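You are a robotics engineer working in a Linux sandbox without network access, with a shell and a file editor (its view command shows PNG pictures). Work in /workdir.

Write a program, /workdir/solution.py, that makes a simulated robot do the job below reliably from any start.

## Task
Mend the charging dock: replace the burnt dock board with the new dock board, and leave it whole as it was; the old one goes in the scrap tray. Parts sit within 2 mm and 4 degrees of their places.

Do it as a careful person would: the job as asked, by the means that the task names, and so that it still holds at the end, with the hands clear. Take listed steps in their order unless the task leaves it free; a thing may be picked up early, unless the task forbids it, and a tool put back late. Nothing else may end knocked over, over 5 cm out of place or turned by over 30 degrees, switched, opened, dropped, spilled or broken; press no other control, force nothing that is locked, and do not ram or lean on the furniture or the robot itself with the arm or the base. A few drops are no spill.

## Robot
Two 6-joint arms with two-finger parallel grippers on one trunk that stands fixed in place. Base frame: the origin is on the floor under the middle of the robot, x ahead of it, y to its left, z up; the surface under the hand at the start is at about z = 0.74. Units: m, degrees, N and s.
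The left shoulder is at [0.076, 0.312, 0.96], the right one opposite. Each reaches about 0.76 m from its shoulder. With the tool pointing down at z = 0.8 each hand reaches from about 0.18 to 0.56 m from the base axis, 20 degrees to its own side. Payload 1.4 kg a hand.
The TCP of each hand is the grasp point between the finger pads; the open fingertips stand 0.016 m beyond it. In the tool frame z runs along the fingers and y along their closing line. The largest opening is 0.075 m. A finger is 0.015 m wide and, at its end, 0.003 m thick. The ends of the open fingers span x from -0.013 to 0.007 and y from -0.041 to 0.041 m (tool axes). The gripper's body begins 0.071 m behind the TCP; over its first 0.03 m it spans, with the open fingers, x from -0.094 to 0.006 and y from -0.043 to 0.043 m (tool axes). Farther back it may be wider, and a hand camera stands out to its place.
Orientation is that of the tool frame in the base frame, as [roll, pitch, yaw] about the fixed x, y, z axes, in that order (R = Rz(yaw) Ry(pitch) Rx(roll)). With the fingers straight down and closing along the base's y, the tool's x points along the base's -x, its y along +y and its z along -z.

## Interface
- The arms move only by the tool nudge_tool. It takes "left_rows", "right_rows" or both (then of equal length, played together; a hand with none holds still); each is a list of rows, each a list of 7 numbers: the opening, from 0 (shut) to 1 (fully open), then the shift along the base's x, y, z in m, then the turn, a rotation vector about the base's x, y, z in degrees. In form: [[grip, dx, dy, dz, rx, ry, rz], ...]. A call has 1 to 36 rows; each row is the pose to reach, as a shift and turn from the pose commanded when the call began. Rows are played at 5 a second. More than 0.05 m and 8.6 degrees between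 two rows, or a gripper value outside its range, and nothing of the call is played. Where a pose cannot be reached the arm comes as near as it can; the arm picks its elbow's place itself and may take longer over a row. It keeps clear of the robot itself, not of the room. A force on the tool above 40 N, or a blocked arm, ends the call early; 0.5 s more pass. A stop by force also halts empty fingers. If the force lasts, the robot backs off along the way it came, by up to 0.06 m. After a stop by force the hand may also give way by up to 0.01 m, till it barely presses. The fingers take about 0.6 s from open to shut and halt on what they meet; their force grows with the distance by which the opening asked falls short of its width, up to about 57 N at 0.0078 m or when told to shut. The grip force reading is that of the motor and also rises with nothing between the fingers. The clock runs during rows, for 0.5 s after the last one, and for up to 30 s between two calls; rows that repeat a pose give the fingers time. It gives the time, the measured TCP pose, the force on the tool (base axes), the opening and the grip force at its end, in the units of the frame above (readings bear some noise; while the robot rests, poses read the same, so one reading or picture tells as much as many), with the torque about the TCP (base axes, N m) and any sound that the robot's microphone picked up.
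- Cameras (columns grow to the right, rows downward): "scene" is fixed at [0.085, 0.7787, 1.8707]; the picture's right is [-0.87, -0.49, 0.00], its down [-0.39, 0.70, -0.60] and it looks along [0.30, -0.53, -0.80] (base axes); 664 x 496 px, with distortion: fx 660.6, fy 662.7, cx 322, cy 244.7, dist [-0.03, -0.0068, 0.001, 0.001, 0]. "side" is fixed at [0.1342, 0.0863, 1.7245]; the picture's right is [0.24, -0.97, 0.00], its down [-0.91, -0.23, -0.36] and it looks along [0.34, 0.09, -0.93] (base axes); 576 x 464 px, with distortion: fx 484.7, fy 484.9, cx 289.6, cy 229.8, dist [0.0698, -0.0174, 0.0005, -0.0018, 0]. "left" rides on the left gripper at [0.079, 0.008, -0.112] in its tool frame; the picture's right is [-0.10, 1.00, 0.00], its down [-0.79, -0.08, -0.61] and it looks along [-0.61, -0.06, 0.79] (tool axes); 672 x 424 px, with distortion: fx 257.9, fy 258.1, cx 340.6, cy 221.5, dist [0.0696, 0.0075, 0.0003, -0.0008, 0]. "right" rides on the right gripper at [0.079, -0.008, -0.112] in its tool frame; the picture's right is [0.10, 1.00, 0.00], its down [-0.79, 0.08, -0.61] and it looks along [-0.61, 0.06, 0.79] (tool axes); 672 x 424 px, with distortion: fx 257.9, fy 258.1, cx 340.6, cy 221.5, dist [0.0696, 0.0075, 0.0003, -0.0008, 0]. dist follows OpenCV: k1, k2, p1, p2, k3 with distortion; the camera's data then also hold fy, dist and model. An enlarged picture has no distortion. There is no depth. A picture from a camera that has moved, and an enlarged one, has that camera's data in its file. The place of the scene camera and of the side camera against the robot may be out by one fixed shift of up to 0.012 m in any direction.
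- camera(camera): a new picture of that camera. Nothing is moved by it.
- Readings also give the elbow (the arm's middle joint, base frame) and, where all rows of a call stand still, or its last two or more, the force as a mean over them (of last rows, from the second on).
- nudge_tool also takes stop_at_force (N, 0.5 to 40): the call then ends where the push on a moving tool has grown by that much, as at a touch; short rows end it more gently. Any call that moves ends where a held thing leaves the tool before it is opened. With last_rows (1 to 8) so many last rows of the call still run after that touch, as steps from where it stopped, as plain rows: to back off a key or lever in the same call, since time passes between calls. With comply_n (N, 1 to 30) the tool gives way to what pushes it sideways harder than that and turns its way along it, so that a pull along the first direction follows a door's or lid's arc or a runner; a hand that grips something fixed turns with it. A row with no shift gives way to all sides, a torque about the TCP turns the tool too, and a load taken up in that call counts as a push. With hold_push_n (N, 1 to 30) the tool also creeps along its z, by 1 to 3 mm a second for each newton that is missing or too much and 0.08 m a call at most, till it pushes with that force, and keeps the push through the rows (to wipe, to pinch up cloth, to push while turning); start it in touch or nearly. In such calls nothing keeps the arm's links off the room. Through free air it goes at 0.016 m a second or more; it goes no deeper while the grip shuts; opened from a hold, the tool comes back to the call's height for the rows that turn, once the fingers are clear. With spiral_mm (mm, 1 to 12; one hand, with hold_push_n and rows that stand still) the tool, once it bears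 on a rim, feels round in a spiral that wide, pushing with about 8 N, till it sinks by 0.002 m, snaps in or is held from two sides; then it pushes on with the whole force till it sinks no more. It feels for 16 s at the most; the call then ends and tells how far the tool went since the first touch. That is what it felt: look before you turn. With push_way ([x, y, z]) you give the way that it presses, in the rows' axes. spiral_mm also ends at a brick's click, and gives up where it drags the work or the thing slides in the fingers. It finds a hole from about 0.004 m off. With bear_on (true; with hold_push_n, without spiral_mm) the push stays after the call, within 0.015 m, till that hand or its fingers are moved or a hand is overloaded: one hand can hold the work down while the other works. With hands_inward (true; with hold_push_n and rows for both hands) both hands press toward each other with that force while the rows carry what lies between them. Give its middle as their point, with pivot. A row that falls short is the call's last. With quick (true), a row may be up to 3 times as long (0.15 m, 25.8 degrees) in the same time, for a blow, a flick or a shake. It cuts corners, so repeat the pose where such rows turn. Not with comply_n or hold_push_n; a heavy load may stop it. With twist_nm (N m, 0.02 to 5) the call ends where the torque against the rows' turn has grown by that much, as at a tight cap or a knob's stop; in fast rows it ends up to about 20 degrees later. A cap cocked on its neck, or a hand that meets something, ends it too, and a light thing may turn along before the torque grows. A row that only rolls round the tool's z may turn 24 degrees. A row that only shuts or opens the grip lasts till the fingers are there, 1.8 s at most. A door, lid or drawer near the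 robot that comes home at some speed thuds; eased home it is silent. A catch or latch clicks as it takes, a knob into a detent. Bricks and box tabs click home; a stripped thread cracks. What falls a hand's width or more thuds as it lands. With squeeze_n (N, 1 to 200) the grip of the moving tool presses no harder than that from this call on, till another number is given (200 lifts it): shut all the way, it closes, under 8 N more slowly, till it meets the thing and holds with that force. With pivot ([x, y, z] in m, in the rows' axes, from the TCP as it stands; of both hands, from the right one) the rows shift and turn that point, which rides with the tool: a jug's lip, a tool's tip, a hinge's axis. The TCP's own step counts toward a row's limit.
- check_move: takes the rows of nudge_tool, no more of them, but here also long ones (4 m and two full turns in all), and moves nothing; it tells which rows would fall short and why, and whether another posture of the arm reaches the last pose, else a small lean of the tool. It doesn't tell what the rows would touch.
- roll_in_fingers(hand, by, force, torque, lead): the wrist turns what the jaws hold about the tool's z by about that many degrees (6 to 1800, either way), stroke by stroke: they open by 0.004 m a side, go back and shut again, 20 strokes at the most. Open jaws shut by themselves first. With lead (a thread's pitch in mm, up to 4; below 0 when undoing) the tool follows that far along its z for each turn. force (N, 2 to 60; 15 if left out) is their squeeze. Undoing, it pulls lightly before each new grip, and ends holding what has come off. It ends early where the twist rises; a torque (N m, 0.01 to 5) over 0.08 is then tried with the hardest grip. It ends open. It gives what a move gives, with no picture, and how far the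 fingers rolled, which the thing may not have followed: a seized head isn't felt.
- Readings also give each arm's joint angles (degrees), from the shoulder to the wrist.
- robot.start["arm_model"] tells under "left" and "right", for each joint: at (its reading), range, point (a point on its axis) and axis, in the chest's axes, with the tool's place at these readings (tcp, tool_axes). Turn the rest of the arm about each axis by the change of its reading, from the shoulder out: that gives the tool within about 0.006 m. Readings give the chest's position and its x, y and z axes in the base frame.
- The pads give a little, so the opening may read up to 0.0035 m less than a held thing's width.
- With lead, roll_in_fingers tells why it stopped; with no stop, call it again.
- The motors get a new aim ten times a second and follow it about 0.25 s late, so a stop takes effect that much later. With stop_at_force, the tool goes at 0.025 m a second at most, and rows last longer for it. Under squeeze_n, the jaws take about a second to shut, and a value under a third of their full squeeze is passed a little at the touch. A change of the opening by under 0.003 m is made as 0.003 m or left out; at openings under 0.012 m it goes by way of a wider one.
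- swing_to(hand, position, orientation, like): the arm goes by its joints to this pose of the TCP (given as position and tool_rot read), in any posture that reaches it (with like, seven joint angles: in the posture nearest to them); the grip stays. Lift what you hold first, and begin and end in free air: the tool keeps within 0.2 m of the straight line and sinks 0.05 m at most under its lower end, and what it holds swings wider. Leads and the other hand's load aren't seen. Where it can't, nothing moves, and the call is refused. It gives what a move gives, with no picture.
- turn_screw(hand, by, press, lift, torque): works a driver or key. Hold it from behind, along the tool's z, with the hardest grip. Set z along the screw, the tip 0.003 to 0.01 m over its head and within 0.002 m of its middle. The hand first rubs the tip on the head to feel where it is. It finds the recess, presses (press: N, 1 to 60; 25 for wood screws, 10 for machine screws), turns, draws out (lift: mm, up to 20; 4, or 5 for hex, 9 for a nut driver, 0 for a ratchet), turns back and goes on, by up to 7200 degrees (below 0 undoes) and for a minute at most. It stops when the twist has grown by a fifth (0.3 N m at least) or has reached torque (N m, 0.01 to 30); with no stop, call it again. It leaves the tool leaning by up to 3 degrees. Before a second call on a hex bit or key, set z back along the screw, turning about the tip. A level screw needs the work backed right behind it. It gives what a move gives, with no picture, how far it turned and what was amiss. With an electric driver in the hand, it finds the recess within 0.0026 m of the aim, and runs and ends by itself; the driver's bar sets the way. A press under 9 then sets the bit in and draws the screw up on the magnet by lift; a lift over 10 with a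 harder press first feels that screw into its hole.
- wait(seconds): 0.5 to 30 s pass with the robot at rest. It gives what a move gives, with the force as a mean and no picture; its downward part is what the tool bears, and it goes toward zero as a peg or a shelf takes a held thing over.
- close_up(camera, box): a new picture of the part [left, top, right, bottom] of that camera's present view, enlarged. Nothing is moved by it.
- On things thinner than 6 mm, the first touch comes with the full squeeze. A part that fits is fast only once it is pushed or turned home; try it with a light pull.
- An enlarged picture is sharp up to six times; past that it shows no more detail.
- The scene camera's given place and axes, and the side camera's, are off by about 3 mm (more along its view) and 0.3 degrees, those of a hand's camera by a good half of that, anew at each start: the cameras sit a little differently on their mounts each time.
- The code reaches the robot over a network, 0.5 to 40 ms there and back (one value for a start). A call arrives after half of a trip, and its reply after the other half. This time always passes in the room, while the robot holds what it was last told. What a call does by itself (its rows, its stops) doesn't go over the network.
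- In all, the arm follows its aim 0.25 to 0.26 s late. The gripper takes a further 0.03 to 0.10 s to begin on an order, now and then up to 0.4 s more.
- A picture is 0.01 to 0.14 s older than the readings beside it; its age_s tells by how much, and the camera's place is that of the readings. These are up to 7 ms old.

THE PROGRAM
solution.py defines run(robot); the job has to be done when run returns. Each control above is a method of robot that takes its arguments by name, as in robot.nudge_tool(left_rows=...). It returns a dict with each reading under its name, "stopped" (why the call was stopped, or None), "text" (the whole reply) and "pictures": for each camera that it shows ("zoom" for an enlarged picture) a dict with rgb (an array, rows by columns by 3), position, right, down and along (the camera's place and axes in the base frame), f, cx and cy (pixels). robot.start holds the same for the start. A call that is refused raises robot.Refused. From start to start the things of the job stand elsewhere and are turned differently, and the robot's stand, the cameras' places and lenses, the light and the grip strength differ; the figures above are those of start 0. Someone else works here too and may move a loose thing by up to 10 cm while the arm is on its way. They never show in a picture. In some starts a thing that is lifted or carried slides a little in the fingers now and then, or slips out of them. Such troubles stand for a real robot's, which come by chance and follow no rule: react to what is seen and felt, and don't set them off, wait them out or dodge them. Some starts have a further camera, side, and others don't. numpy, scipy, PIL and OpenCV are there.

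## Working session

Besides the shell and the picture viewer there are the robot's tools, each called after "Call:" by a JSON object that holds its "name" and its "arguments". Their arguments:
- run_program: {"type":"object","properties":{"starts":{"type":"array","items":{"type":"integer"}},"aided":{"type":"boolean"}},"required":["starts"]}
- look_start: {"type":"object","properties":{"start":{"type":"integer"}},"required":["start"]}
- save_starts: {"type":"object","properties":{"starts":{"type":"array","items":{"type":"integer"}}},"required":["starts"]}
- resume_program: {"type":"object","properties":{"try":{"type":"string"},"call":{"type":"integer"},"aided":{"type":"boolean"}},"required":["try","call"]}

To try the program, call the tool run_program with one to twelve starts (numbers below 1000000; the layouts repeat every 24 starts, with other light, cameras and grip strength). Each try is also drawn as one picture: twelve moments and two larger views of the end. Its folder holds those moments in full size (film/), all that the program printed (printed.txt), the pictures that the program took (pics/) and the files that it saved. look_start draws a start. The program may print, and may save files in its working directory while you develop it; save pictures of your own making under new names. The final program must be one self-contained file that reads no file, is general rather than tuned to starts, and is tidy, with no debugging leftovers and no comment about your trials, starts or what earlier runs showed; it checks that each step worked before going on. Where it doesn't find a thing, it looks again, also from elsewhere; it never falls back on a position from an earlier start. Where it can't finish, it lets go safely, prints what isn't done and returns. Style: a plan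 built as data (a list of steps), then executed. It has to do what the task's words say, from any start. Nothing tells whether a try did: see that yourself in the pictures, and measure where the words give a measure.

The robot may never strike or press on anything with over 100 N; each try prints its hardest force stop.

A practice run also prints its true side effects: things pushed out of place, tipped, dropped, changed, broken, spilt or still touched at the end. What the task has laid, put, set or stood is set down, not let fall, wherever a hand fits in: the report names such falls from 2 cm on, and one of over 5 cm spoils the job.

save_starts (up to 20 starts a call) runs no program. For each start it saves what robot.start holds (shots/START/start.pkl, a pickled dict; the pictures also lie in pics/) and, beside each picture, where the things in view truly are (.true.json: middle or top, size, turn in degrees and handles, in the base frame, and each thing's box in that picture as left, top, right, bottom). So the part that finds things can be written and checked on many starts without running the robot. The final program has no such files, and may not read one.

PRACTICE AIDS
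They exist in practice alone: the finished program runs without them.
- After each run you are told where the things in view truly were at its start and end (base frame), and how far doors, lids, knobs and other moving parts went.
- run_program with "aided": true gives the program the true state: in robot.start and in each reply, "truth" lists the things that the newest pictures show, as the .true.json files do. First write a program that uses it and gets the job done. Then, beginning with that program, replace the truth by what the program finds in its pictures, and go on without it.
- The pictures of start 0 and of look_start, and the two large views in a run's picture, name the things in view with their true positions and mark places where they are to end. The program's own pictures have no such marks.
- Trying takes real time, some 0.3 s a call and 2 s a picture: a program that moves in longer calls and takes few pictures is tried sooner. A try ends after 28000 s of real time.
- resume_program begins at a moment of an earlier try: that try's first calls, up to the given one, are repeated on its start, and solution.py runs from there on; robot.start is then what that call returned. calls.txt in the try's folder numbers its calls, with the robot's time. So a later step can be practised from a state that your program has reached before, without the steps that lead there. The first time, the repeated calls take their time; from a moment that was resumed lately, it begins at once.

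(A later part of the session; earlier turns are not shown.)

```bash
cd /workdir && cat src/p7*
```

```text
# ---------------------------------------------------------------- the job

WEIGHTS = {'base': 0.7, 'cover': 0.5, 'weight': 2.2, 'new board': 0.1, 'burnt board': 0.1}  # N

# For each part (mm): how far above its seat it begins to fit closely, how high it may seem when it is in,
# and how far beyond the seat it has to be held for the camera to see the base.
Fitting = namedtuple('Fitting', 'entry proud beyond')
FITTINGS = {'new board': Fitting(5, 3.0, 0), 'weight': Fitting(15, 4.5, 20), 'cover': Fitting(7, 3.8, 35)}
ATTEMPTS = 10
Step = namedtuple('Step', 'what action thing')


class Job(Rig):
    """The steps of the job. Each can be begun again from wherever a mishap has left things."""

    def __init__(self, robot):
        super().__init__(robot)
        for part in ('burnt board', 'weight', 'cover'):
            self.world.put(part, 'base', shift(z=SEATS[part]), spread((0.7, 0.7, 0.2), (0.3, 0.3, 1)))
        self.home, self.seated = None, set()

    # -------- holding

    def holder(self, name):
        return self.world.parent[name] if self.world.parent.get(name) in HANDS else None

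    def is_gripping(self, hand):
        return self.grip[hand] == 0 and self.world.opening[hand] > 1.2 * MM

    def drive(self, paths, push=None, step=0.02):
        super().drive(paths, push, step)
        for hand in paths:
            if self.world.within(hand) and not self.is_gripping(hand):
                raise Mishap(f'the {self.world.within(hand)[0]} has slipped out')

    def grasp(self, name, grip):
        """Bring the open fingers round a thing, looking on the way down, and shut them."""
        world, hand = self.world, grip.hand

        def tool(height):
            return world.at(name) @ raised(grip.pose, height)

        self.park(HANDS[hand == 'left'])
        self.fingers(hand, grip.opening)
        self.travel(hand, tool(RISE + 0.02))
        for seen, height in ((world.chain(name)[-1], RISE), (name, 0.018), (name, 0.0)):
            self.watch(hand, seen)
            self.settle(hand, tool(height), 1.5 * MM, 2)
        if not self.look(hand, name) and norm(between(world.at(hand), tool(0))[:3]) > 1.8 * MM:
            self.settle(hand, tool(0))
        self.fingers(hand, 0.0, grip.squeeze)
        if abs(world.opening[hand] - grip.width + 1 * MM) > 3 * MM:
            self.doubted.add(name)
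            raise Mishap(f'the fingers have not got the {name}')
        if world.parent[name] == 'base':
            world.loosen('base', spread((0.7, 0.7, 0), (0, 0, 0.7)))
        if name == 'base' and self.home is None:
            self.home = world.at(name)
        world.hang(name, hand, spread(0.8, 1))

    def lift(self, name):
        world, hand = self.world, self.holder(name)
        start = world.at(hand)
        self.load[hand] = sum(WEIGHTS[part] for part in world.within(name))
        for height in (0.01, 0.022, RISE):
            self.settle(hand, raised(start, height), 2 * MM, 2, 0.006)
        world.loosen(name, spread(1.5, 2))
        self.watch(hand, name)

    def release(self, name, parent, opening):
        """Let go of a thing that is supported, and take the hand up from it."""
        world, hand = self.world, self.holder(name)
        self.load[hand] = 0.0
        self.bear({hand: 0})
        world.hang(name, parent, spread((0.8, 0.8, 1.5), 1.5))
        self.fingers(hand, opening)
        self.settle(hand, raised(world.at(hand), RISE), 4 * MM, 2)

    def lower(self, name, goal, depth=4 * MM):
        """Take a held thing down till it is borne by what is under it, near this pose."""
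        world, hand = self.world, self.holder(name)
        tool = goal @ inv(world.value[name])
        for extra in (0, 5 * MM, 10 * MM):
            aim = raised(tool, -depth - extra)
            self.drive({hand: self.line(hand, aim)}, {hand: 0}, 0.004)
            if world.at(hand)[2, 3] > aim[2, 3] + 2.2 * MM:
                return
        raise Mishap(f'nothing bears the {name}')

    def set_down(self, name, goal, opening, parent=None):
        """Set a held thing on the table, or on the tray's floor; the goal is given in the parent's frame."""
        world, hand = self.world, self.holder(name)

        def tool(height):
            return raised(world.at(parent) @ goal @ inv(world.value[name]), height)

        self.travel(hand, tool(RISE if parent else 0.025))
        world.loosen(name, spread(2, 2.5))
        self.watch(hand, name, *[parent] * bool(parent))
        self.settle(hand, tool(6 * MM), 2 * MM, 2)
        self.lower(name, world.at(parent) @ goal)
        self.release(name, parent, opening)
        if tilt_of(goal) > DEG:
            self.doubted.add(name)
            self.park(hand)
        else:
            world.lay(name, (world.at(parent) @ goal)[2, 3])
            self.watch(hand, name)

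    def is_seated(self, name):
        off = self.world.misfit(name)
        highest = apply(twist(off), model(name).corners * (1, 1, 0))[:, 2].max()
        return norm(off[:2]) < 2.5 * MM and abs(off[5]) < 4 * DEG and highest < FITTINGS[name].proud * MM

    def insert(self, name, opening):
        """Line a held part up over its seat, lower it, and try again till it goes all the way down.

        The part hides the base, so each attempt begins a little beyond the seat, where the camera sees past it.
        """
        world, hand, entry = self.world, self.holder(name), FITTINGS[name].entry * MM + 0.003

        def tool(height, beyond=0.0):
            T = world.at('base') @ shift(z=SEATS[name] + height) @ inv(world.value[name])
            return pose(p=-beyond * unit(T[:3, 0] * (1, 1, 0))) @ T

        for _ in range(4):
            self.travel(hand, tool(RISE, FITTINGS[name].beyond * MM))
            world.loosen(name, spread(2, 2.5))
            for height in (RISE - 0.004, entry + 0.008):
                self.watch(hand, name, 'base')
                self.settle(hand, tool(height), 1.5 * MM, 2)
            for check in range(4):
                world.loosen(name, spread(0.5, 0.5))
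                self.watch(hand, name, 'base')
                off = world.misfit(name)
                if check and norm(off[:2]) < 0.7 * MM and norm(off[3:]) < 0.9 * DEG and abs(off[2] - entry) < 0.002 or check == 3:
                    break
                self.settle(hand, tool(entry), 0.6 * MM, 4)
            self.lower(name, world.at('base') @ shift(z=SEATS[name]))
            self.bear({hand: self.load[hand] + 2})
            world.loosen(name, spread(0.5, 1))
            self.watch(hand, name, 'base')
            if self.is_seated(name):
                self.release(name, 'base', opening)
                self.watch(hand, name, also=['base'])
                return
            self.settle(hand, raised(world.at(hand), RISE - world.misfit(name)[2]), 2 * MM, 2)
            world.loosen('base', spread((1.5, 1.5, 0), (0, 0, 1.5)))
        self.seated.clear()
        raise Mishap(f'the {name} does not go into its seat')

    def carry(self, name, goals, parent=None):
        """Take a thing to the best of the goals, with stops on the table to right it, or if no one grip will do.

        `goals` gives the poses, in the parent's frame, and their costs.
        """
        world = self.world
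        for _ in range(6):
            self.make_sure(name, parent)
            if not self.holder(name):
                self.grasp(name, self.leg(name, goals, parent)[0])
            if not self.load[self.holder(name)]:
                self.lift(name)
            grip, last, place = self.leg(name, goals, parent)
            if not last:
                self.set_down(name, place, grip.opening)
            elif parent == 'base':
                return self.insert(name, grip.opening)
            else:
                return self.set_down(name, inv(world.at(parent)) @ place, grip.opening, parent)
        raise Mishap(f'the {name} has not got to its place')

    def leg(self, name, goals, parent):
        """The grip for the next leg of a thing's way, whether that is the last one, and where it ends."""
        tipped = any(self.planner.tipping(name))
        (poses, prices), parent = (self.planner.righted(name), None) if tipped else (goals(), parent)
        if not np.isfinite(prices).any():
            raise Mishap(f'there is no room for the {name}')
        grip, last, place = self.planner.leg(name, self.world.at(parent) @ poses, prices, parent)
        return grip, last and not tipped, place

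    def make_sure(self, *names):
        """Look over the table; these things, and what they sit in, must be found."""
        needed = {thing for name in names if name for thing in (self.world.chain(name) if name in self.world.value else [name])}
        lost = set(self.survey(needed)) & needed
        if lost:
            raise Mishap(f"the {' and the '.join(sorted(lost))} cannot be found")

    def weigh(self, hand):
        """What hangs on the hand (N). Rising and then sinking a little cancels the joints' friction."""
        start, forces = self.world.at(hand), []
        for height in (0.012, 0.007):
            self.drive({hand: self.line(hand, raised(start, height))}, {hand: 0}, 0.004)
            forces.append(self.note(self.robot.wait(seconds=1.5))[hand + '_wrist_force'][2])
        return -np.mean(forces)

    # -------- steps

    def look_round(self, _):
        self.survey()
        for hand in HANDS:
            self.park(hand)
            for opening in (0.03, 0.065):
                self.fingers(hand, opening)
                self.calibrate(hand)
        self.survey(ROUGH)
        self.make_sure('base', 'new board', 'tray')

    def fetch(self, dock):
        self.make_sure(dock)
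        places, costs = self.planner.work_places()
        if costs[0] < min(costs.min() + 4, np.inf) and not self.holder(dock):
            return
        self.carry(dock, lambda: (places[1:], costs[1:]))

    def hold_down(self, way):
        """Bring the helping hand's fingertips to bear on the plug."""
        world, helper = self.world, way.helper
        self.travel(helper, world.at('base') @ raised(way.path[0], 0.015))
        for goal in way.path[:-1]:
            self.watch(helper, 'base')
            self.settle(helper, world.at('base') @ goal, 1.5 * MM)
        for _ in range(3):
            self.watch(helper, 'base')
            self.settle(helper, world.at('base') @ way.path[-2], 1 * MM)
            for depth in (-4 * MM, 2.5 * MM):
                self.drive({helper: self.line(helper, world.at('base') @ shift(0, 1 * MM, -depth) @ way.path[-1])}, {helper: 0}, 0.004)
            self.bear({helper: 4})
            self.watch(helper, 'base')
            x, y, z = (inv(world.at('base')) @ world.at(helper) - way.path[-1])[:3, 3] / MM
            if abs(x) < 5 and y > -2.5 and z > -6:
                return
            self.settle(helper, raised(world.at(helper), (6 - z) * MM), 2 * MM, 2)
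        raise Mishap('the fingertips do not stay on the plug')

    def unlatch(self, cover):
        """Pull the cover off its catches while the other hand holds the rest of the dock down."""
        world = self.world
        if not self.latched:
            return
        self.make_sure('base')
        way = self.planner.best_pull(world.at('base'), self.planner.pull_estimates(world.at('base')[None])[0], 40)[1]
        if way is None or self.holder('base'):
            self.fetch('base')
            raise Mishap('the dock was out of the reach of both hands')
        hand, helper = way.grip.hand, way.helper
        self.park(hand)
        self.fingers(helper, 0.0)
        self.travel(helper, world.at('base') @ raised(way.path[0], 0.03))
        self.watch(helper, 'base')
        self.grasp(cover, way.grip._replace(pose=shift(z=-SEATS[cover]) @ way.grip.pose))
        world.hang(cover, 'base', spread(0, 0))
        self.hold_down(way)
        start, self.heard = {name: world.at(name) for name in HANDS}, ''
        try:
            for force in np.arange(3, 32, 1.5):
                self.bear({hand: -force, helper: min(force + 2, 26)}, start)
                if 'pop' in self.heard or world.at(hand)[2, 3] > start[hand][2, 3] + 0.005 + 0.0002 * force:
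                    break
        finally:
            self.latched = 'pop' not in self.heard
            self.bear({hand: 0, helper: 0}, start)
        world.put(cover, hand, inv(start[hand]) @ world.at(cover), spread(1.5, 2))
        world.loosen('base', spread((1.5, 1.5, 0), (0, 0, 1.5)))
        higher = max(world.at(helper)[2, 3] - start[helper][2, 3], 0) + 0.003
        for goal in way.path[-2::-1]:
            self.settle(helper, world.at('base') @ raised(goal, higher), 3 * MM, 2)
        self.park(helper)
        if self.latched and self.weigh(hand) > 1.8:
            self.lower(cover, world.at('base') @ shift(z=SEATS[cover]))
            self.release(cover, 'base', way.grip.opening)
            raise Mishap('the cover has not come off')
        self.latched = False

    def set_aside(self, name):
        def spots():
            poses, prices = self.planner.free_spots(name)
            return poses, prices + remoteness(poses, self.world.at(name))

        self.carry(name, spots)

    def is_scrapped(self, name):
        P = apply(inv(self.world.at('tray')) @ self.world.at(name), model(name).hull)
        return (np.abs(P[:, :2]) < (0.064, 0.049)).all() and not self.holder(name)

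    def scrap(self, name):
        self.make_sure(name, 'tray')
        if not self.is_scrapped(name):
            self.carry(name, lambda: (flat(0, 0, np.arange(24) * math.pi / 12, 4 * MM), np.zeros(24)), 'tray')
        if not self.is_scrapped(name):
            raise Mishap(f'the {name} does not lie in the tray')

    def seat(self, name):
        """Put a part into its seat. If there is doubt about those under it, the stack is built anew."""
        stack = list(FITTINGS)
        for part in stack[:stack.index(name) + 1]:
            if part not in self.seated:
                for upper in stack[:stack.index(part):-1]:
                    if self.world.parent[upper]:
                        self.set_aside(upper)
                self.carry(part, lambda: (shift(z=SEATS[part])[None], np.zeros(1)), 'base')
                if not self.is_seated(part):
                    raise Mishap(f'the {part} is not in its seat')
                self.seated.add(part)

    def latch(self, cover):
        """Press the cover home. If it is not heard to snap, lifting it a little tells whether the dock hangs on it."""
        world = self.world
        if self.latched:
            return
        self.seat(cover)
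        self.make_sure('base')
        grip = self.planner.leg(cover, world.at(cover)[None], np.zeros(1), 'base')[0]
        hand = grip.hand
        self.grasp(cover, grip)
        start, self.heard = {hand: world.at(hand)}, ''
        for force in np.arange(4, 32, 2.5):
            self.bear({hand: force}, start)
            if 'snap' in self.heard:
                break
        self.bear({hand: 0}, start)
        self.latched = 'snap' in self.heard or self.weigh(hand) > 1.8
        if not self.latched:
            self.seated.clear()
            self.lift(cover)
            raise Mishap('the cover has not snapped home')
        self.lower(cover, world.at('base') @ shift(z=SEATS[cover]))
        self.release(cover, 'base', grip.opening)
        world.put(cover, 'base', shift(z=SEATS[cover]), spread(0.2, 0.2))
        world.loosen('base', spread((1.5, 1.5, 0), (0, 0, 1.5)))
        self.watch(hand, 'base')

    def put_back(self, dock):
        def spots():
            x, y = self.home[:2, 3]
            poses, prices = self.planner.free_spots(dock, ((x - 0.04, x + 0.05), (y - 0.04, y + 0.05)), heading(self.home))
            return np.concatenate([poses, self.home[None]]), np.r_[0.2 * prices + 20 * remoteness(poses, self.home), 9]

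        if self.home is not None:
            self.carry(dock, spots)

    def withdraw(self, _):
        for hand in HANDS:
            self.park(hand)

    # -------- after a mishap

    def free_hand(self, hand):
        """Take a hand up and out of the work; what it has lifted stays in it."""
        world = self.world
        for name in world.within(hand)[:1]:
            self.seated.discard(name)
            if self.is_gripping(hand):
                if self.load[hand]:
                    self.settle(hand, raised(world.at(hand), max(TABLE + 0.044 - world.at(name)[2, 3], 0.002)), 3 * MM, 2)
                return
            world.hang(name, None, spread(5, 5))
            self.doubted.add(name)
            self.load[hand] = 0.0
        if self.is_gripping(hand):
            self.fingers(hand, min(world.opening[hand] + 0.018, OPEN))
        if world.at(hand)[2, 3] < TABLE + 0.13:
            self.drive({hand: self.line(hand, raised(world.at(hand), 0.02) @ shift(z=-0.03))}, {hand: 0}, 0.008)
        self.park(hand)

    def is_in_the_way(self, name):
        world = self.world
        return (name in FITTINGS and world.parent[name] is None and world.knows('base')
                and model('base').distance(apply(inv(world.at('base')) @ world.at(name), model(name).cloud)).min() < 0.03)

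    def recover(self, again):
        """Free the hands. After more mishaps in one step, also put aside what they hold and what lies close to the dock."""
        self.note(self.robot.wait(seconds=1))
        for hand in sorted(HANDS, key=self.is_gripping):
            self.free_hand(hand)
        self.make_sure(*self.doubted)
        if again:
            for name in sorted(self.world.things(), key=lambda thing: not self.holder(thing)):
                if self.holder(name) or self.is_in_the_way(name):
                    self.set_aside(name)
                    self.withdraw(None)

    def give_up(self):
        """Put down whatever is held, by touch if need be, and take the hands clear."""
        world = self.world
        with contextlib.suppress(Mishap, self.robot.Refused):
            self.recover(True)
        for hand in HANDS:
            for name in world.within(hand)[:1]:
                with contextlib.suppress(Mishap, self.robot.Refused):
                    self.lower(name, raised(world.at(name), TABLE - world.at(name)[2, 3]))
                    self.release(name, None, min(world.opening[hand] + 0.018, OPEN))
            with contextlib.suppress(Mishap, self.robot.Refused):
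                self.free_hand(hand)

    def perform(self, step):
        """Do a step, again after each mishap; tell whether it got done."""
        for attempt in range(ATTEMPTS):
            try:
                if attempt:
                    self.recover(attempt % 3 == 0)
                step.action(self, step.thing)
                return True
            except (Mishap, self.robot.Refused, np.linalg.LinAlgError) as trouble:
                print(f'While trying to {step.what}: {trouble}')
        return False


PLAN = [
    Step('look over the table', Job.look_round, None),
    Step('bring the dock within reach of both hands', Job.fetch, 'base'),
    Step('pull the cover off', Job.unlatch, 'cover'),
    Step('set the cover aside', Job.set_aside, 'cover'),
    Step('set the weight aside', Job.set_aside, 'weight'),
    Step('put the burnt board in the scrap tray', Job.scrap, 'burnt board'),
    Step('seat the new board', Job.seat, 'new board'),
    Step('seat the weight', Job.seat, 'weight'),
    Step('seat the cover', Job.seat, 'cover'),
    Step('press the cover home', Job.latch, 'cover'),
    Step('put the dock back where it stood', Job.put_back, 'base'),
    Step('take the hands clear', Job.withdraw, None),
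]


def run(robot):
    job = Job(robot)
    for i, step in enumerate(PLAN):
        if not job.perform(step):
            job.give_up()
            print('Not done: ' + '; '.join(step.what for step in PLAN[i:]) + '.')
            return
    print('The dock is mended, and the burnt board lies in the scrap tray.')
```

```bash
cd /workdir && cat devhooks.py inject.py sm.py ed.py
```

```text
# ================= development hooks (not part of the final program)
import time, pickle, traceback, os
np.set_printoptions(precision=1, suppress=True, linewidth=220)
_N = {'dock base': ('base', 10.15), 'dock cover': ('cover', 30.85), 'steel weight': ('weight', 4), 'new dock board': ('new board', 14.3),
      'burnt dock board': ('burnt board', 14.3), 'scrap tray': ('tray', 14), 'board rest': ('rest', 7), 'rubber stamp': ('stamp', 39), 'leaflet': ('leaflet', 133)}
_S = dict(calls=0, pics=0, truth={}, pic=None, job=None, t0=time.time(), n=0, log=[])
class _Rec:
    def __init__(s, r): s.r = r; s.start = r.start; s.Refused = r.Refused
    def __getattr__(s, n):
        def f(**k):
            out = getattr(s.r, n)(**k); _S['calls'] += 1
            if out.get('pictures'):
                _S['pics'] += 1; _S['truth'] = {_N[t['name']][0]: t for t in out.get('truth') or [] if t['name'] in _N}; _S['rgb'] = list(out['pictures'].values())[0]['rgb']
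            x = [l for l in out.get('text', '').split('\n') if 'heard' in l or 'reach' in l]
            if x or out.get('stopped'): print('   !!', _S['calls'], n, out.get('stopped'), x)
            return out
        return f
def _wrap(cls, name, show):
    old = getattr(cls, name)
    def new(self, *a, **k):
        out = old(self, *a, **k); show(self, out, *a, **k); return out
    setattr(cls, name, new)
def _P(T): return f'({T[0,3]*1000:.0f},{T[1,3]*1000:.0f},{(T[2,3]-TABLE)*1000:.1f} y{heading(T)/DEG:.1f} t{tilt_of(T)/DEG:.1f})'
_U = np.array([1e3] * 3 + [1 / DEG] * 3)
_loc = locate
def locate(picture, figure, guess, cov):
    fit = _loc(picture, figure, guess, cov); _S['last'] = (picture, figure, guess, cov, fit); return fit
_acc = Rig.accept
def _accept(self, camera, name, fit):
    picture, figure, guess, cov, _ = _S['last']; guess, cov = self.world.expect(camera + ' camera', name); held = [o for o in self.world.things() if model(o) not in [m for m, _ in figure.members + figure.screens]]
    good = _acc(self, camera, name, fit); t = _S['truth'].get(name); e = ''
    if t:
        h = [v[1] for v in _N.values() if v[0] == name][0]; T = self.world.at(name)
        e = f"err {(apply(T, np.array([[0, 0, h * MM]]))[0] - t['centre']) * 1000} {wrap(heading(T) - t['yaw'] * DEG) / DEG:.1f} tt{t.get('tilt', 0)}"
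    m = self.world.misfit(name) * _U if name in SEATS and self.world.knows('base') and norm(self.world.misfit(name)[:3]) < .05 else ''
    print(f"  see#{_S['pics']} c{_S['calls']} {camera} {name} {'ok' if good else 'NO'} q{fit.quality:.2f} s{fit.share:.2f} c{fit.colour:.2f} inn {between(guess, fit.pose) * _U} sd {np.sqrt(np.diag(cov)) * _U} {_P(self.world.at(name))} {e} {m}")
    im = _S['rgb'][:, :, ::-1].copy(); im[picture.mask > 0] = im[picture.mask > 0] * .75
    for T, c in ((guess, (0, 0, 255)), (fit.pose, (0, 255, 0) if good else (0, 255, 255))):
        for p in picture.project(apply(T, figure.edges(eye_of(T))[0])): cv2.circle(im, tuple(int(v) for v in np.clip(p + .5, -9, 9999)), 0 if c[2] and not c[1] else 1, c, -1)
    cv2.putText(im, f"{_S['pics']} {camera} {name} q{fit.quality:.2f}", (4, 18), 0, .6, (255, 255, 255), 2)
    cv2.imwrite(f"f{_S['pics']:03d}_{name.replace(' ', '')}.jpg", im, [1, 80])
    ok, jpg = cv2.imencode('.png', _S['rgb'])
    _S['log'].append(dict(pic=_S['pics'], camera=camera, name=name, png=jpg, mask=np.packbits(picture.mask), f=picture.f, centre=picture.centre, table=picture.table, guess=guess, cov=cov, fit=fit.pose, good=good, q=fit.quality,
        members=[(n, inv(self.world.at(name)) @ self.world.at(n)) for n in self.world.within(name) if n not in held], screens=[(n, inv(self.world.at(name)) @ self.world.at(n)) for n in self.world.things() if n not in self.world.within(name) + held], truth=_S['truth']))
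    return good
Rig.accept = _accept
_wrap(Rig, 'settle', lambda s, o, hand, goal, *a, **k: print(f"  settle c{_S['calls']} {hand} {_P(s.world.at(hand))[:-6]} err {(s.world.at(hand)[:3, 3] - goal[:3, 3]) * 1000} {norm(between(goal, s.world.at(hand))[3:]) / DEG:.1f} F{s.readings[hand + '_wrist_force']}"))
_wrap(Rig, 'travel', lambda s, o, hand, goal: print(f"  travel c{_S['calls']} {hand} {_P(s.world.at(hand))} err {(s.world.at(hand)[:3, 3] - goal[:3, 3]) * 1000}"))
_wrap(Rig, 'bear', lambda s, o, pushes, *a: print(f"  bear c{_S['calls']}", *[f"{h} {f} F{s.readings[h + '_wrist_force']} {s.world.at(h)[:3, 3] * 1000} w{s.world.opening[h] * 1000:.1f}" for h, f in pushes.items()]))
_wrap(Rig, 'fingers', lambda s, o, hand, *a: print(f"  fingers c{_S['calls']} {hand} {a} -> {s.world.opening[hand] * 1000:.1f} {s.readings[hand + '_grasp_force']}N"))
_wrap(Rig, 'find', lambda s, o, name, p, bar: print(f"  find {name} {o} in {list(p)} bar {bar} t{time.time() - _S['t0']:.0f}"))
_wrap(Rig, 'examine', lambda s, o, camera, name, g: print(f"  examine #{_S['pics']} {camera} {name} n{len(g)} at {_P(g[0])} merit {o[0]:.2f}", *([f'q{o[3].quality:.2f} s{o[3].share:.2f} c{o[3].colour:.2f}', _P(s.world.at(camera + ' camera') @ o[3].pose)] if o[0] else [])))
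_wrap(Rig, 'calibrate', lambda s, o, hand: print(f"  mount {hand} {s.world.value[hand + ' camera'][:3, 3] * 1000} sd {np.sqrt(np.diag(s.world.expect(hand, hand + ' camera')[1])) * _U}"))
_wrap(Job, 'lower', lambda s, o, name, goal, *a: print(f"  lower c{_S['calls']} {name} {between(goal, s.world.at(name)) * _U} F{s.readings[s.holder(name) + '_wrist_force']}"))
_wrap(Planner, 'leg', lambda s, o, name, *a: print(f"  leg {name} {o[0].hand} tilt {o[0].tilt} w{o[0].width * 1000:.0f} goal {o[1]} {_P(o[2])} t{time.time() - _S['t0']:.0f}"))
_perf = Job.perform
def _perform(self, step):
    print('STEP', step.what, f"c{_S['calls']} t{time.time() - _S['t0']:.0f}"); return _perf(self, step)
Job.perform = _perform
_run = run
def run(robot):
    try: _run(_Rec(robot))
    except Exception: traceback.print_exc(file=__import__('sys').stdout)
    print('calls', _S['calls'], 'pics', _S['pics'], 'time', round(time.time() - _S['t0']), 'cpu', round(time.process_time()))
    pickle.dump(_S['log'], open('fits.pkl', 'wb'))

# ================= practice only: let things fall out of the fingers, and keep what the search saw
_I = dict(rng=None, n=0, step=0, dump=0, grip=0)
_init = Job.__init__
def _init2(self, robot):
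    _S['job'] = self; _I['rng'] = np.random.default_rng(int(abs(robot.start['left_position'][0]) * 1e4) + SEED); _init(self, robot)
Job.__init__ = _init2
_get = _Rec.__getattr__
def _get2(s, n):
    f = _get(s, n)
    if n != 'nudge_tool': return f
    def g(**k):
        job, rng = _S['job'], _I['rng']
        for hand in HANDS:
            rows, held = k.get(hand + '_rows'), job.world.within(hand)
            if rows and held and job.load[hand] and len(k) == 1 and len(rows) > 1 and _I['step'] < PER_STEP:
                name, w = held[0], job.world
                over = name != 'base' and norm(w.at(name)[:2, 3] - w.at('base')[:2, 3]) < 0.04
                high = w.at(name)[2, 3] - TABLE - (SEATS[name] if over else 0)
                if high > 0.015 and rng.random() < (P_OVER if over else P_ELSE) * WHICH.get(name, 1):
                    i = rng.integers(1, min(len(rows), 9) if over else len(rows)); rows = [list(r) for r in rows[:i + 2]]
                    rows += [list(rows[-1]) for _ in range(4)]
                    for r in rows[i:]: r[0] = min(1, (w.opening[hand] + 0.016) / OPEN)
                    f(**{hand + '_rows': rows}); out = f(**{hand + '_rows': [[0.0] * 7] * 4}); _I['step'] += 1; _I['n'] += 1
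                    print('DROP', _I['n'], name, 'over' if over else 'away', f'row {i} high {high * 1000:.0f}')
                    return dict(out, stopped='injected drop')
        return f(**k)
    return g
_Rec.__getattr__ = _get2
_perf2 = Job.perform
def _perform2(self, step):
    _I['step'] = 0; return _perf2(self, step)
Job.perform = _perform2
_find = Rig.find
def _find2(self, name, pictures, bar):
    w = self.world
    if name in SEATS and w.knows(name) and not set(pictures) & set(HANDS):
        r, data = self.robot.r, {}
        for cam in pictures:
            out = r.camera(camera=cam); data[cam] = [out['pictures'][cam]]
            t = [t for t in out.get('truth') or [] if _N.get(t['name'], [0])[0] == name]
            c = np.array(t[0]['centre']) if t else w.at(name)[:3, 3]
            uv = self.lenses[cam].project(apply(inv(w.at(cam + ' camera')), grown(c[None], 0.001) * 0 + c + 0.095 * AROUND)); size = self.lenses[cam].size
            half = size * min(0.5, 0.5 * (np.ptp(uv, axis=0) / size).max()); mid = np.clip((uv.min(0) + uv.max(0)) / 2, half, size - half)
            data[cam] += [r.close_up(camera=cam, box=np.r_[mid - half, mid + half].tolist())['pictures']['zoom'], t]
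            if t: print('  TRUTH', cam, name, np.array(t[0]['centre']) * 1000, t[0]['yaw'], t[0].get('tilt', 0))
        _I['dump'] += 1
        pickle.dump(dict(name=name, data=data, P=w.P, value=w.value, parent=w.parent, joints=w.joints, opening=w.opening, doubted=self.doubted, start=r.start), open(f"case{_I['dump']:02d}.pkl", 'wb'))
    return _find(self, name, pictures, bar)
Rig.find = _find2
import sys,re,glob
for d in sorted(glob.glob(f'/workdir/runs/{sys.argv[1]}*/')):
    print('=====',d)
    for l in open(d+'printed.txt'):
        if re.search(r'STEP|DROP|TRUTH|examine|While|!!|WEIGH|TIP| NO |False|leg |lower |Traceback|Error|Not done|mended|^calls',l):
            l=re.sub(r' sd \[[^\]]*\]','',l); l=re.sub(r'\s+',' ',l).replace('[ ','[').replace(' ]',']')
            if len(sys.argv)>2 and re.search(r'STEP|leg |lower ',l): continue
            print(l[:170])
def sub(f, a, b, n=1):
    f=f if '.' in f else __import__('glob').glob(f'/workdir/src/{f}_*.py')[0]
    s=open(f).read(); assert s.count(a)>=1, (f,a); open(f,'w').write(s.replace(a,b) if n==0 else s.replace(a,b,n))
def span(f, a, b, new):
    f=f if '.' in f else __import__('glob').glob(f'/workdir/src/{f}_*.py')[0]
    s=open(f).read(); i=s.index(a); j=s.index(b,i) if b else len(s); open(f,'w').write(s[:i]+new+s[j:])
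```

```bash
cd /workdir && ls runs | tail -40 | tr '\n' ' '; echo; for d in runs/02[1-4]*/; do if grep -q "slipped\|leaves\|left the\|stopped" $d/printed.txt; then echo "== $d"; grep -B3 -A6 "While" $d/printed.txt | sed 's/ sd \[[^]]*\]//; s/  */ /g' | cut -c1-190 | grep -v "^--" | head -44; fi; done | head -150
```

```text
008_start11 009_start11 010_start11 011_start11 012_start11 013_start11 015_start11 015_start4 016_start11 017_start11 018_start11 019_start11 020_start11 021_start0 021_start11 021_start4 022_start25 022_start27 022_start29 022_start31 022_start33 022_start36 023_start26 023_start30 023_start37 023_start41 023_start46 023_start51 024_start32 024_start34 024_start38 024_start39 024_start40 024_start50 025_start42 025_start43 025_start44 025_start45 025_start47 025_start50 
== runs/021_start0/
 fingers c231 left (0.0, 200) -> 41.6 57.0N
 settle c232 left (340,251,27.6 y150.2 t err [ 1.2 -0.1 0.9] 0.1 F[0.2, 0.2, -2.6] e[ 0. 0.1 0.2 -0.2 0. 0. ]
 !! 233 nudge_tool stopped in row 2 (left hand): the held thing left the tool; the commanded pose is now the measured one []
While trying to seat the weight: a move was stopped (stopped in row 2 (left hand): the held thing left the tool; the commanded pose is now the measured one)
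 fingers c235 left (0.075,) -> 75.0 0.1N
 see#84 c236 left weight ok q0.75 s1.00 c0.94 inn [-0.1 1.4 -0.7 0.2 -0.2 0.4] (342,250,-0.7 y-29.2 t0.3) err [-7.4 4.4 -0.7] 0.8 tt0 
 travel c237 left (247,330,226.6 y154.9 t179.4) err [-2.9 0.3 -3.4]
 leg weight left tilt 0 w42 goal 0 (358,-41,11.4 y-51.0 t0.0) t363
 fingers c240 left (0.06,) -> 60.0 0.0N
 travel c241 left (342,251,73.0 y150.7 t179.7) err [-0.5 1.5 -2.1]
 settle c274 left (358,-41,65.8 y128.7 t err [ 0.1 1.2 -2.7] 0.6 F[-1.2, 0.5, 0.0] e[ 0. -0.7 0.7 -0.5 0. 0. ]
 see#97 c275 left base ok q0.57 s1.00 c0.93 inn [-0.8 0.1 0.5 0.1 0.4 -0. ] (357,-41,0.0 y-51.1 t0.0) err [-5.6 4.4 0.2] -0.1 tt0 
 see#97 c275 left weight ok q0.72 s0.91 c0.86 inn [-0.1 -0.1 0.3 -0.4 0.5 0. ] (357,-40,12.9 y-51.2 t0.9) err [-6.2 4.8 1.9] -0.2 tt0 [-0.7 -0.3 1.5 -0.6 0.7 -0.1]
While trying to seat the weight: the weight is not in its seat
 travel c277 left (252,333,228.5 y155.2 t179.8) err [ 1.7 2.6 -1.5]
 leg weight left tilt 0 w42 goal 0 (357,-41,11.4 y-51.1 t0.0) t411
 fingers c280 left (0.06,) -> 59.6 0.0N
 travel c281 left (359,-41,90.3 y129.0 t179.2) err [0.2 0.1 1.6]
 see#100 c282 left base ok q0.58 s1.00 c0.93 inn [ 0.7 -1.6 0.3 -0. 0. -0.3] (357,-41,0.0 y-51.2 t0.0) err [-5.5 4.4 0.2] -0.2 tt0 
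 see#100 c282 left weight ok q0.70 s0.91 c0.86 inn [-0.1 -0. 0.3 0.1 0.3 -0. ] (357,-40,13.0 y-51.2 t1.0) err [-6.1 4.8 2. ] -0.2 tt0 [-0.8 -0.3 1.6 -0.6 0.8 -0.1]
 settle c313 left (358,-41,66.5 y128.6 t err [ 0.1 -0.5 0.3] 0.2 F[0.9, -2.1, 0.2] e[-0. -0.5 0.9 -0.7 -0. 0. ]
 see#110 c314 left base ok q0.51 s1.00 c0.93 inn [ 0. -0.5 0.9 -1.7 0.2 -0. ] (358,-41,0.0 y-51.2 t0.0) err [-5.2 4.1 0.2] -0.2 tt0 
 see#110 c314 left weight ok q0.71 s0.96 c0.86 inn [ 0.2 0.5 0.2 -0.1 -0.1 0.1] (358,-41,13.0 y-51.2 t0.9) err [-6.3 5.1 2. ] -0.2 tt0 [-0.1 -0. 1.6 0.6 0.7 0. ]
While trying to seat the weight: the weight is not in its seat
 travel c316 left (250,330,232.5 y154.6 t179.8) err [-0.1 0.5 2.5]
 leg weight right tilt 0 w42 goal 0 (358,-41,11.4 y-51.2 t0.0) t459
 fingers c319 right (0.06,) -> 60.0 0.2N
 travel c320 right (362,-42,90.1 y129.5 t179.3) err [3.7 0.8 1.3]
 see#113 c321 right base ok q0.62 s1.00 c0.93 inn [-2.7 -0.6 0.6 0. 0.6 0.5] (358,-41,0.0 y-51.2 t0.0) err [-5.3 4.1 0.2] -0.2 tt0 
 see#113 c321 right weight ok q0.82 s0.96 c0.86 inn [ 0.4 0. -0.9 -0.1 -0.6 0.1] (358,-41,12.5 y-51.1 t0.6) err [-6.2 4.9 1.5] -0.1 tt0 [ 0.1 -0. 1.1 0.4 0.4 0.1]
== runs/021_start11/
 see#78 c230 left new board ok q0.77 s0.66 c0.65 inn [-0.1 0.7 0.2 0.4 -0.4 0.1] (442,-29,39.3 y59.9 t0.5) err [10.4 4.2 0.6] -0.1 tt0 
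 leg new board left tilt 0 w10 goal 0 (444,149,4.4 y-69.0 t0.0) t357
 !! 231 nudge_tool stopped in row 14 (left hand): the held thing left the tool; the commanded pose is now the measured one []
While trying to seat the new board: a move was stopped (stopped in row 14 (left hand): the held thing left the tool; the commanded pose is now the measured one)
 fingers c233 left (0.075,) -> 75.1 0.0N
 see#79 c234 left new board ok q0.56 s1.00 c0.79 inn [ -4.6 -15.5 2.7 0.5 -1. 11.7] (488,46,1.1 y10.8 t1.6) err [11.4 14.2 1.4] -0.2 tt0 
 travel c235 left (248,329,232.3 y154.8 t179.6) err [-1.6 -1.4 2.3]
 leg new board left tilt 8 w10 goal 0 (444,149,4.4 y-69.0 t0.0) t369
 fingers c238 left (0.026000000000000002,) -> 26.4 0.0N
 travel c239 left (485,40,85.5 y-169.5 t171.1) err [-1.4 -0.6 0.6]
 see#99 c290 left weight ok q0.69 s1.00 c0.86 inn [ 1.2 -0. -0.1 -0. 0.1 -0.2] (359,412,-0.1 y-59.1 t0.0) err [ 6.5 9.7 -0.1] -0.1 tt0 
 fingers c291 left (0.0, 200) -> 41.8 52.6N
 !! 292 nudge_tool stopped in row 4 (left hand): the held thing left the tool; the commanded pose is now the measured one []
While trying to seat the weight: a move was stopped (stopped in row 4 (left hand): the held thing left the tool; the commanded pose is now the measured one)
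 fingers c294 left (0.075,) -> 75.1 0.1N
 see#100 c295 left weight ok q0.77 s1.00 c0.93 inn [-2.5 -5.2 -0.1 0.2 -0.2 0.4] (357,413,0.1 y-58.8 t0.4) err [ 6.4 10.6 0.1] 0.2 tt0 
 travel c296 left (246,329,223.8 y155.0 t179.6) err [-3.6 -0.7 -6.2]
 leg weight left tilt 0 w42 goal 0 (443,149,11.4 y-68.9 t0.0) t430
 fingers c299 left (0.06,) -> 60.0 0.1N
 travel c300 left (357,412,75.3 y121.7 t179.7) err [-0.5 0.3 -0.6]
 see#107 c313 left weight ok q0.69 s0.82 c0.74 inn [-0.1 -1.1 0.4 0. 0.1 0.2] (358,413,38.6 y-58.6 t0.5) err [ 5.8 10.9 0.6] 0.4 tt0 
 leg weight left tilt 0 w42 goal 0 (443,149,11.4 y-68.8 t0.0) t444
 !! 314 nudge_tool stopped in row 7 (left hand): the held thing left the tool; the commanded pose is now the measured one []
While trying to seat the weight: a move was stopped (stopped in row 7 (left hand): the held thing left the tool; the commanded pose is now the measured one)
 fingers c316 left (0.075,) -> 74.8 0.1N
 see#108 c317 left weight ok q0.76 s0.93 c0.85 inn [-34.4 17.4 -9.2 -0.6 -1.6 1. ] (371,323,1.1 y-61.8 t3.0) err [11.6 -0.7 1.1] 0.2 tt0 
 travel c318 left (246,331,223.1 y154.9 t179.0) err [-3.6 1.3 -6.9]
 leg weight left tilt 0 w42 goal 0 (443,148,11.4 y-68.9 t0.0) t453
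 fingers c321 left (0.06,) -> 59.7 0.0N
 travel c322 left (373,324,79.0 y118.2 t176.7) err [ 2.1 -1.7 2.2]
== runs/022_start31/
 travel c219 left (318,411,52.9 y150.1 t134.2) err [ 0.2 -0.7 2.5]
 see#79 c220 left new board ok q0.65 s0.93 c0.55 inn [-0. -0.2 -0. -0. 0.1 0. ] (320,409,27.4 y60.1 t0.3) err [ 1.4 -9.7 -7.3] 0.1 tt2 
 !! 221 nudge_tool stopped in row 4 (left hand): the held thing left the tool; the commanded pose is now the measured one []
While trying to seat the new board: a move was stopped (stopped in row 4 (left hand): the held thing left the tool; the commanded pose is now the measured one)
 settle c222 left (316,411,69.0 y150.2 t err [-1.1 0.8 -0.5] 0.1 F[0.4, -0.7, -1.5] e[ 0.3 -0.1 0. -0.2 0. 0.4]
 leg new board left tilt 45 w16 goal None (320,410,0.0 y60.0 t0.0) t425
 travel c225 left (316,410,50.1 y150.2 t134.4) err [-1.5 -1.6 -0.4]
 see#82 c226 left new board ok q0.64 s0.73 c0.64 inn [ -0.4 0.5 -13.2 1.6 0.9 -0.3] (318,408,11.3 y59.7 t1.8) err [ 1.4 -10.8 -7.4] -0.3 tt0 
 settle c227 left (316,411,43.9 y149.5 t err [-0.3 -0.2 -0.7] 0.2 F[0.6, -0.2, -0.7] e[-0. -0.1 0. -0. -0.1 0. ]
 lower c230 new board [-1.6 -1.5 -7.3 -0.9 0.8 0.2] F[-5.2, 0.3, 9.4]
 settle c266 left (441,208,66.0 y128.7 t err [ 0.9 0.1 -0.9] 0.2 F[-0.2, -0.2, -0.1] e[ 0. -0.2 0.1 0.1 0.1 0. ]
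 see#96 c267 left base NO q0.41 s0.85 c0.75 inn [-0.5 0.4 0.1 0.3 0.2 0.1] (443,210,-0.0 y-51.5 t0.0) err [ 9.5 -5.8 0.1] -1.5 tt0 
 see#96 c267 left new board ok q0.48 s0.94 c0.64 inn [ 0.3 -0.2 -1.2 -0.6 1.2 -0.3] (444,211,3.7 y-51.4 t0.6) err [10.4 -5.4 -1. ] -1.4 tt0 [ 0.3 0.9 -0.7 0.3 -0.5 0.1]
While trying to seat the new board: the base is not seen where it should be
 travel c269 left (249,329,230.3 y155.3 t179.6) err [-0.7 -0.9 0.3]
STEP seat the weight c269 t484
 see#99 c272 side base ok q0.53 s1.00 c0.89 inn [ 0.1 1. -8.8 -0.6 -0.5 0.2] (435,211,-0.1 y-50.6 t0.1) err [ 2.4 -4.9 0.1] -0.6 tt0 
 find base True in ['side', 'scene']
 leg weight left tilt 0 w42 goal 0 (435,211,11.3 y-50.6 t0.1) t488
 fingers c273 left (0.06,) -> 60.0 0.1N
 travel c328 left (473,240,99.6 y-140.8 t179.5) err [-2.5 0.7 0.2]
 see#119 c329 left cover ok q0.63 s0.90 c0.79 inn [ 0.1 -0.1 0.2 0.2 0.1 0. ] (465,234,48.6 y-50.7 t0.3) err [ 8.7 -7.3 -0.5] -0.7 tt0 
 see#119 c329 left base NO q0.39 s0.67 c0.62 inn [ 2.5 -0.1 -0.2 1.3 0.4 -0.4] (440,211,-0.0 y-50.8 t0.0) err [ 7.3 -4.8 0.1] -0.8 tt0 
While trying to seat the cover: the base is not seen where it should be
 settle c330 left (473,240,102.8 y-140.8 t err [ 0.6 -0.6 1.2] 0.2 F[-0.5, 0.2, -1.4] e[ 0. 0.2 0.1 0. -0.1 -0.1]
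 see#122 c333 scene base NO q0.09 s0.37 c0.42 inn [ -7.3 1.4 -0.3 0.2 0.1 -12.4] (298,-111,-0.1 y-17.4 t0.0) err [-134.9 -326.9 0.1] 32.6 tt0 
 see#123 c334 side base NO q0.34 s0.36 c0.54 inn [-6.1 4.6 0.1 -0.2 -0.2 -7.1] (436,248,-0.0 y-133.6 t0.0) err [ 3.4 32. 0.1] -83.6 tt0 
 see#124 c335 scene base ok q0.75 s0.22 c0.58 inn [-3.6 0.3 -0.2 0.1 -0.3 1.7] (440,213,0.0 y-50.2 t0.0) err [ 7. -3.4 0.2] -0.2 tt0 
 find base True in ['side', 'scene']
 leg cover left tilt 0 w56 goal 0 (440,213,10.2 y-50.2 t0.0) t570
 settle c339 left (447,218,93.8 y-140.5 t err [-0.7 1.3 -1.5] 0.3 F[-0.9, 0.3, -0.9] e[ 0.2 -0.2 0. 0. 0. 0.1]
 see#126 c340 left cover ok q0.63 s0.91 c0.77 inn [-0. 0.1 -0.1 -0.1 0. -0. ] (439,212,42.7 y-50.4 t0.3) err [ 6.9 -4.9 -0.5] -0.4 tt1 [-1.7 0.2 32.5 -0.3 0.2 0. ]
 see#126 c340 left base NO q0.33 s0.31 c0.41 inn [ 0. -1. -1.3 -0.2 -0. -0.2] (440,211,0.0 y-50.4 t0.1) err [ 6.7 -5.3 0.2] -0.4 tt0 
While trying to seat the cover: the base is not seen where it should be
 settle c341 left (446,219,95.6 y-140.5 t err [-0.2 0.1 -0.2] 0.1 F[0.1, 0.7, -0.4] e[ 0. 0.1 -0.2 0.2 0. 0. ]
 see#129 c344 scene base NO q0.10 s0.38 c0.43 inn [ 7. -4.1 0.2 -0. -0. 21.7] (286,-144,-0.0 y-118.5 t0.0) err [-146.8 -360. 0.1] -68.5 tt0 
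 find base False in ['side', 'scene']
 leg cover left tilt 0 w56 goal 3283 (480,410,0.0 y-30.0 t0.0) t585
 travel c345 left (484,417,77.1 y-120.2 t179.8) err [-0.5 -1.9 0.9]
 see#130 c346 left cover ok q0.65 s0.90 c0.79 inn [ 0. 0. -0. -0.1 0. -0. ] (480,408,25.8 y-30.1 t0.2) err [ 9.6 -5.8 -0.3] -0.1 tt1 
 settle c397 left (447,218,94.8 y-140.6 t err [-0.2 1. -0.2] 0.3 F[-0.6, 0.2, -0.8] e[ 0. 0. -0.1 0. -0.3 0.2]
 see#146 c398 left cover ok q0.59 s0.90 c0.78 inn [-0. 0.1 -0.1 -0. -0. -0. ] (440,212,43.9 y-50.6 t0.3) err [ 6.7 -5. -0.3] -0.6 tt2 [-1.1 0.7 33.7 0.2 0.2 -0.2]
 see#146 c398 left base NO q0.28 s0.39 c0.41 inn [ 0.4 -1.3 -1.4 -0.2 -0.1 -0.2] (440,211,0.0 y-50.4 t0.1) err [ 6.9 -5.2 0.2] -0.4 tt0 
While trying to seat the cover: the base is not seen where it should be
== runs/022_start33/
 bear c89 right -9.0 F[-0.1, -0.8, -5.8] [ 365.4 -103.7 803.7] w55.2 left 11.0 F[-1.2, -0.6, 10.8] [ 345. -103.8 780.1] w0.0
 !! 90 nudge_tool stopped in row 1 (left hand): the arm was blocked (hand on something outside); the commanded pose is now the measured one []
 bear c91 right 0 F[1.2, -0.3, -0.6] [ 365.1 -104.1 802.5] w55.2 left 0 F[-0.4, 0.0, 0.3] [ 345.9 -104.4 782.8] w0.0
While trying to pull the cover off: a move was stopped (stopped in row 1 (left hand): the arm was blocked (hand on something outside); the commanded pose is now the measured one)
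While trying to pull the cover off: the left hand has no free way
 travel c95 left (250,330,227.3 y155.2 t179.3) err [-0.4 0.1 -2.7]
 fingers c96 right (0.0732,) -> 73.1 0.1N
 travel c98 right (250,-329,232.1 y-155.2 t179.9) err [-0.1 1. 2.1]
 fingers c101 right (0.075,) -> 73.1 0.2N
 travel c102 right (364,-105,120.8 y178.4 t168.7) err [-0.5 -0.2 -0. ]
 see#42 c103 right base ok q0.65 s0.98 c0.94 inn [0.7 1.6 0.8 0.2 0. 0.2] (353,-104,0.0 y-91.5 t0.0) err [-2. -5. 0.2] -1.5 tt0 
== runs/022_start36/
 see#36 c79 right base ok q0.51 s0.64 c0.54 inn [ 3.2 -3.4 -1.8 0.5 -0.7 -0.8] (420,161,-0.0 y-61.4 t0.0) err [3.9 2.9 0.1] -1.4 tt0 
 settle c82 right (398,154,56.2 y-61.2 t err [-3.3 -2.9 2.6] 1.1 F[-5.6, -4.0, 4.3] e[-0.3 0.5 -0.1 -1.6 -0.4 -0.3]
 see#37 c83 right base ok q0.49 s0.59 c0.52 inn [ 1.4 0.2 0.1 0.9 -0.3 -0.1] (420,160,-0.0 y-61.3 t0.0) err [2.6 1.3 0.1] -1.3 tt0 
While trying to pull the cover off: the right hand has met something
 travel c87 right (260,-325,223.5 y-156.5 t177.4) err [ 9.7 5.3 -6.5]
 fingers c88 left (0.0732,) -> 73.2 0.1N
 travel c90 left (250,330,231.0 y155.0 t179.9) err [-0.1 -0.5 1. ]
 fingers c93 left (0.075,) -> 73.2 0.0N
 travel c94 left (428,167,118.8 y-151.4 t179.7) err [-0.3 1.2 -1.4]
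 see#40 c95 left base ok q0.64 s1.00 c0.93 inn [-0. 2. -0. -0.1 0. 0.9] (420,160,-0.0 y-61.3 t0.0) err [0.8 0.3 0.1] -1.3 tt0 
 see#52 c144 left cover ok q0.74 s0.90 c0.82 inn [-1.3 12.7 -0.3 0.2 -0. -1.5] (419,160,54.1 y-61.7 t0.2) err [ 0.1 -2.1 -0.1] -1.7 tt0 [-0.9 12.8 43.9 0.2 -0. -1.6]
 leg cover left tilt 0 w56 goal 2090 (320,330,0.0 y-60.0 t0.0) t297
 !! 145 nudge_tool stopped in row 15 (left hand): the held thing left the tool; the commanded pose is now the measured one []
While trying to set the cover aside: a move was stopped (stopped in row 15 (left hand): the held thing left the tool; the commanded pose is now the measured one)
 fingers c147 left (0.075,) -> 74.9 0.1N
 see#53 c148 left cover ok q0.53 s0.78 c0.60 inn [ 24.7 -52.3 0.8 -0.6 -0.5 -0.5] (265,205,8.3 y-61.1 t0.6) err [-6.4 4.9 8.2] -2.1 tt0 
 travel c149 left (249,328,229.3 y155.2 t179.9) err [-1.5 -2.4 -0.7]
STEP set the weight aside c149 t307
 leg weight left tilt 0 w42 goal 2394 (360,350,0.0 y-60.0 t0.0) t311
 fingers c152 left (0.06,) -> 60.0 0.0N
 see#111 c325 left weight ok q0.66 s0.84 c0.77 inn [ 0.2 0. -0.5 0.2 -0.3 0.2] (362,351,37.3 y-59.7 t0.8) err [ 0.7 -4.6 0.3] -1.7 tt0 
 leg weight left tilt 0 w42 goal 0 (418,154,11.4 y-61.1 t0.0) t554
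 !! 326 nudge_tool stopped in row 3 (left hand): the held thing left the tool; the commanded pose is now the measured one []
While trying to seat the weight: a move was stopped (stopped in row 3 (left hand): the held thing left the tool; the commanded pose is now the measured one)
 fingers c328 left (0.075,) -> 74.9 0.1N
 see#112 c329 left weight ok q0.82 s1.00 c0.94 inn [-10.5 -1.6 -1.1 0.3 -0.9 0. ] (363,350,-0.8 y-60.0 t1.3) err [ 2.8 -5.8 -0.8] -2.0 tt0 
 travel c330 left (247,329,224.8 y154.8 t179.4) err [-2.5 -1.4 -5.2]
 leg weight left tilt 0 w42 goal 0 (418,153,11.4 y-61.2 t0.0) t563
 fingers c333 left (0.06,) -> 60.0 0.1N
 travel c334 left (364,351,73.3 y120.5 t178.7) err [ 1.8 0.7 -1.7]
```

```bash
cd /workdir && for d in runs/02[1-4]*/; do grep -B1 "While.*\(slipped\|left the tool\)" $d/printed.txt | grep -v "^--" | sed 's/: the commanded.*//; s/  */ /g' | cut -c1-110 | grep While | sed "s|^|$d |"; done; echo; grep -n "DROP" runs/025_start50/printed.txt runs/025_start42/printed.txt
```

```text
runs/021_start0/ While trying to seat the weight: a move was stopped (stopped in row 2 (left hand): the held thing left the too
runs/021_start11/ While trying to seat the new board: a move was stopped (stopped in row 14 (left hand): the held thing left the
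runs/021_start11/ While trying to seat the weight: a move was stopped (stopped in row 4 (left hand): the held thing left the too
runs/021_start11/ While trying to seat the weight: a move was stopped (stopped in row 7 (left hand): the held thing left the too
runs/022_start31/ While trying to seat the new board: a move was stopped (stopped in row 4 (left hand): the held thing left the 
runs/022_start36/ While trying to set the cover aside: a move was stopped (stopped in row 15 (left hand): the held thing left th
runs/022_start36/ While trying to seat the weight: a move was stopped (stopped in row 3 (left hand): the held thing left the too
runs/023_start51/ While trying to set the cover aside: a move was stopped (stopped in row 6 (left hand): the held thing left the
runs/024_start32/ While trying to seat the weight: a move was stopped (stopped in row 3 (right hand): the held thing left the to
runs/024_start32/ While trying to seat the weight: the weight has slipped out
runs/024_start39/ While trying to put the burnt board in the scrap tray: a move was stopped (stopped in row 19 (right hand): the
runs/024_start39/ While trying to put the burnt board in the scrap tray: the burnt board has slipped out
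runs/024_start50/ While trying to set the cover aside: a move was stopped (stopped in row 3 (right hand): the held thing left th

runs/025_start50/printed.txt:98:DROP 1 cover over row 1 high 18
runs/025_start50/printed.txt:100:DROP 2 cover over row 2 high 20
runs/025_start50/printed.txt:148:DROP 3 weight over row 1 high 21
runs/025_start50/printed.txt:169:DROP 4 weight over row 1 high 21
runs/025_start42/printed.txt:104:DROP 1 cover over row 3 high 43
runs/025_start42/printed.txt:130:DROP 2 cover away row 1 high 27
runs/025_start42/printed.txt:159:DROP 3 weight over row 8 high 39
runs/025_start42/printed.txt:180:DROP 4 weight away row 2 high 26
runs/025_start42/printed.txt:257:DROP 5 new board away row 4 high 36
runs/025_start42/printed.txt:323:DROP 6 weight over row 2 high 40
runs/025_start42/printed.txt:363:DROP 7 weight over row 2 high 16
```

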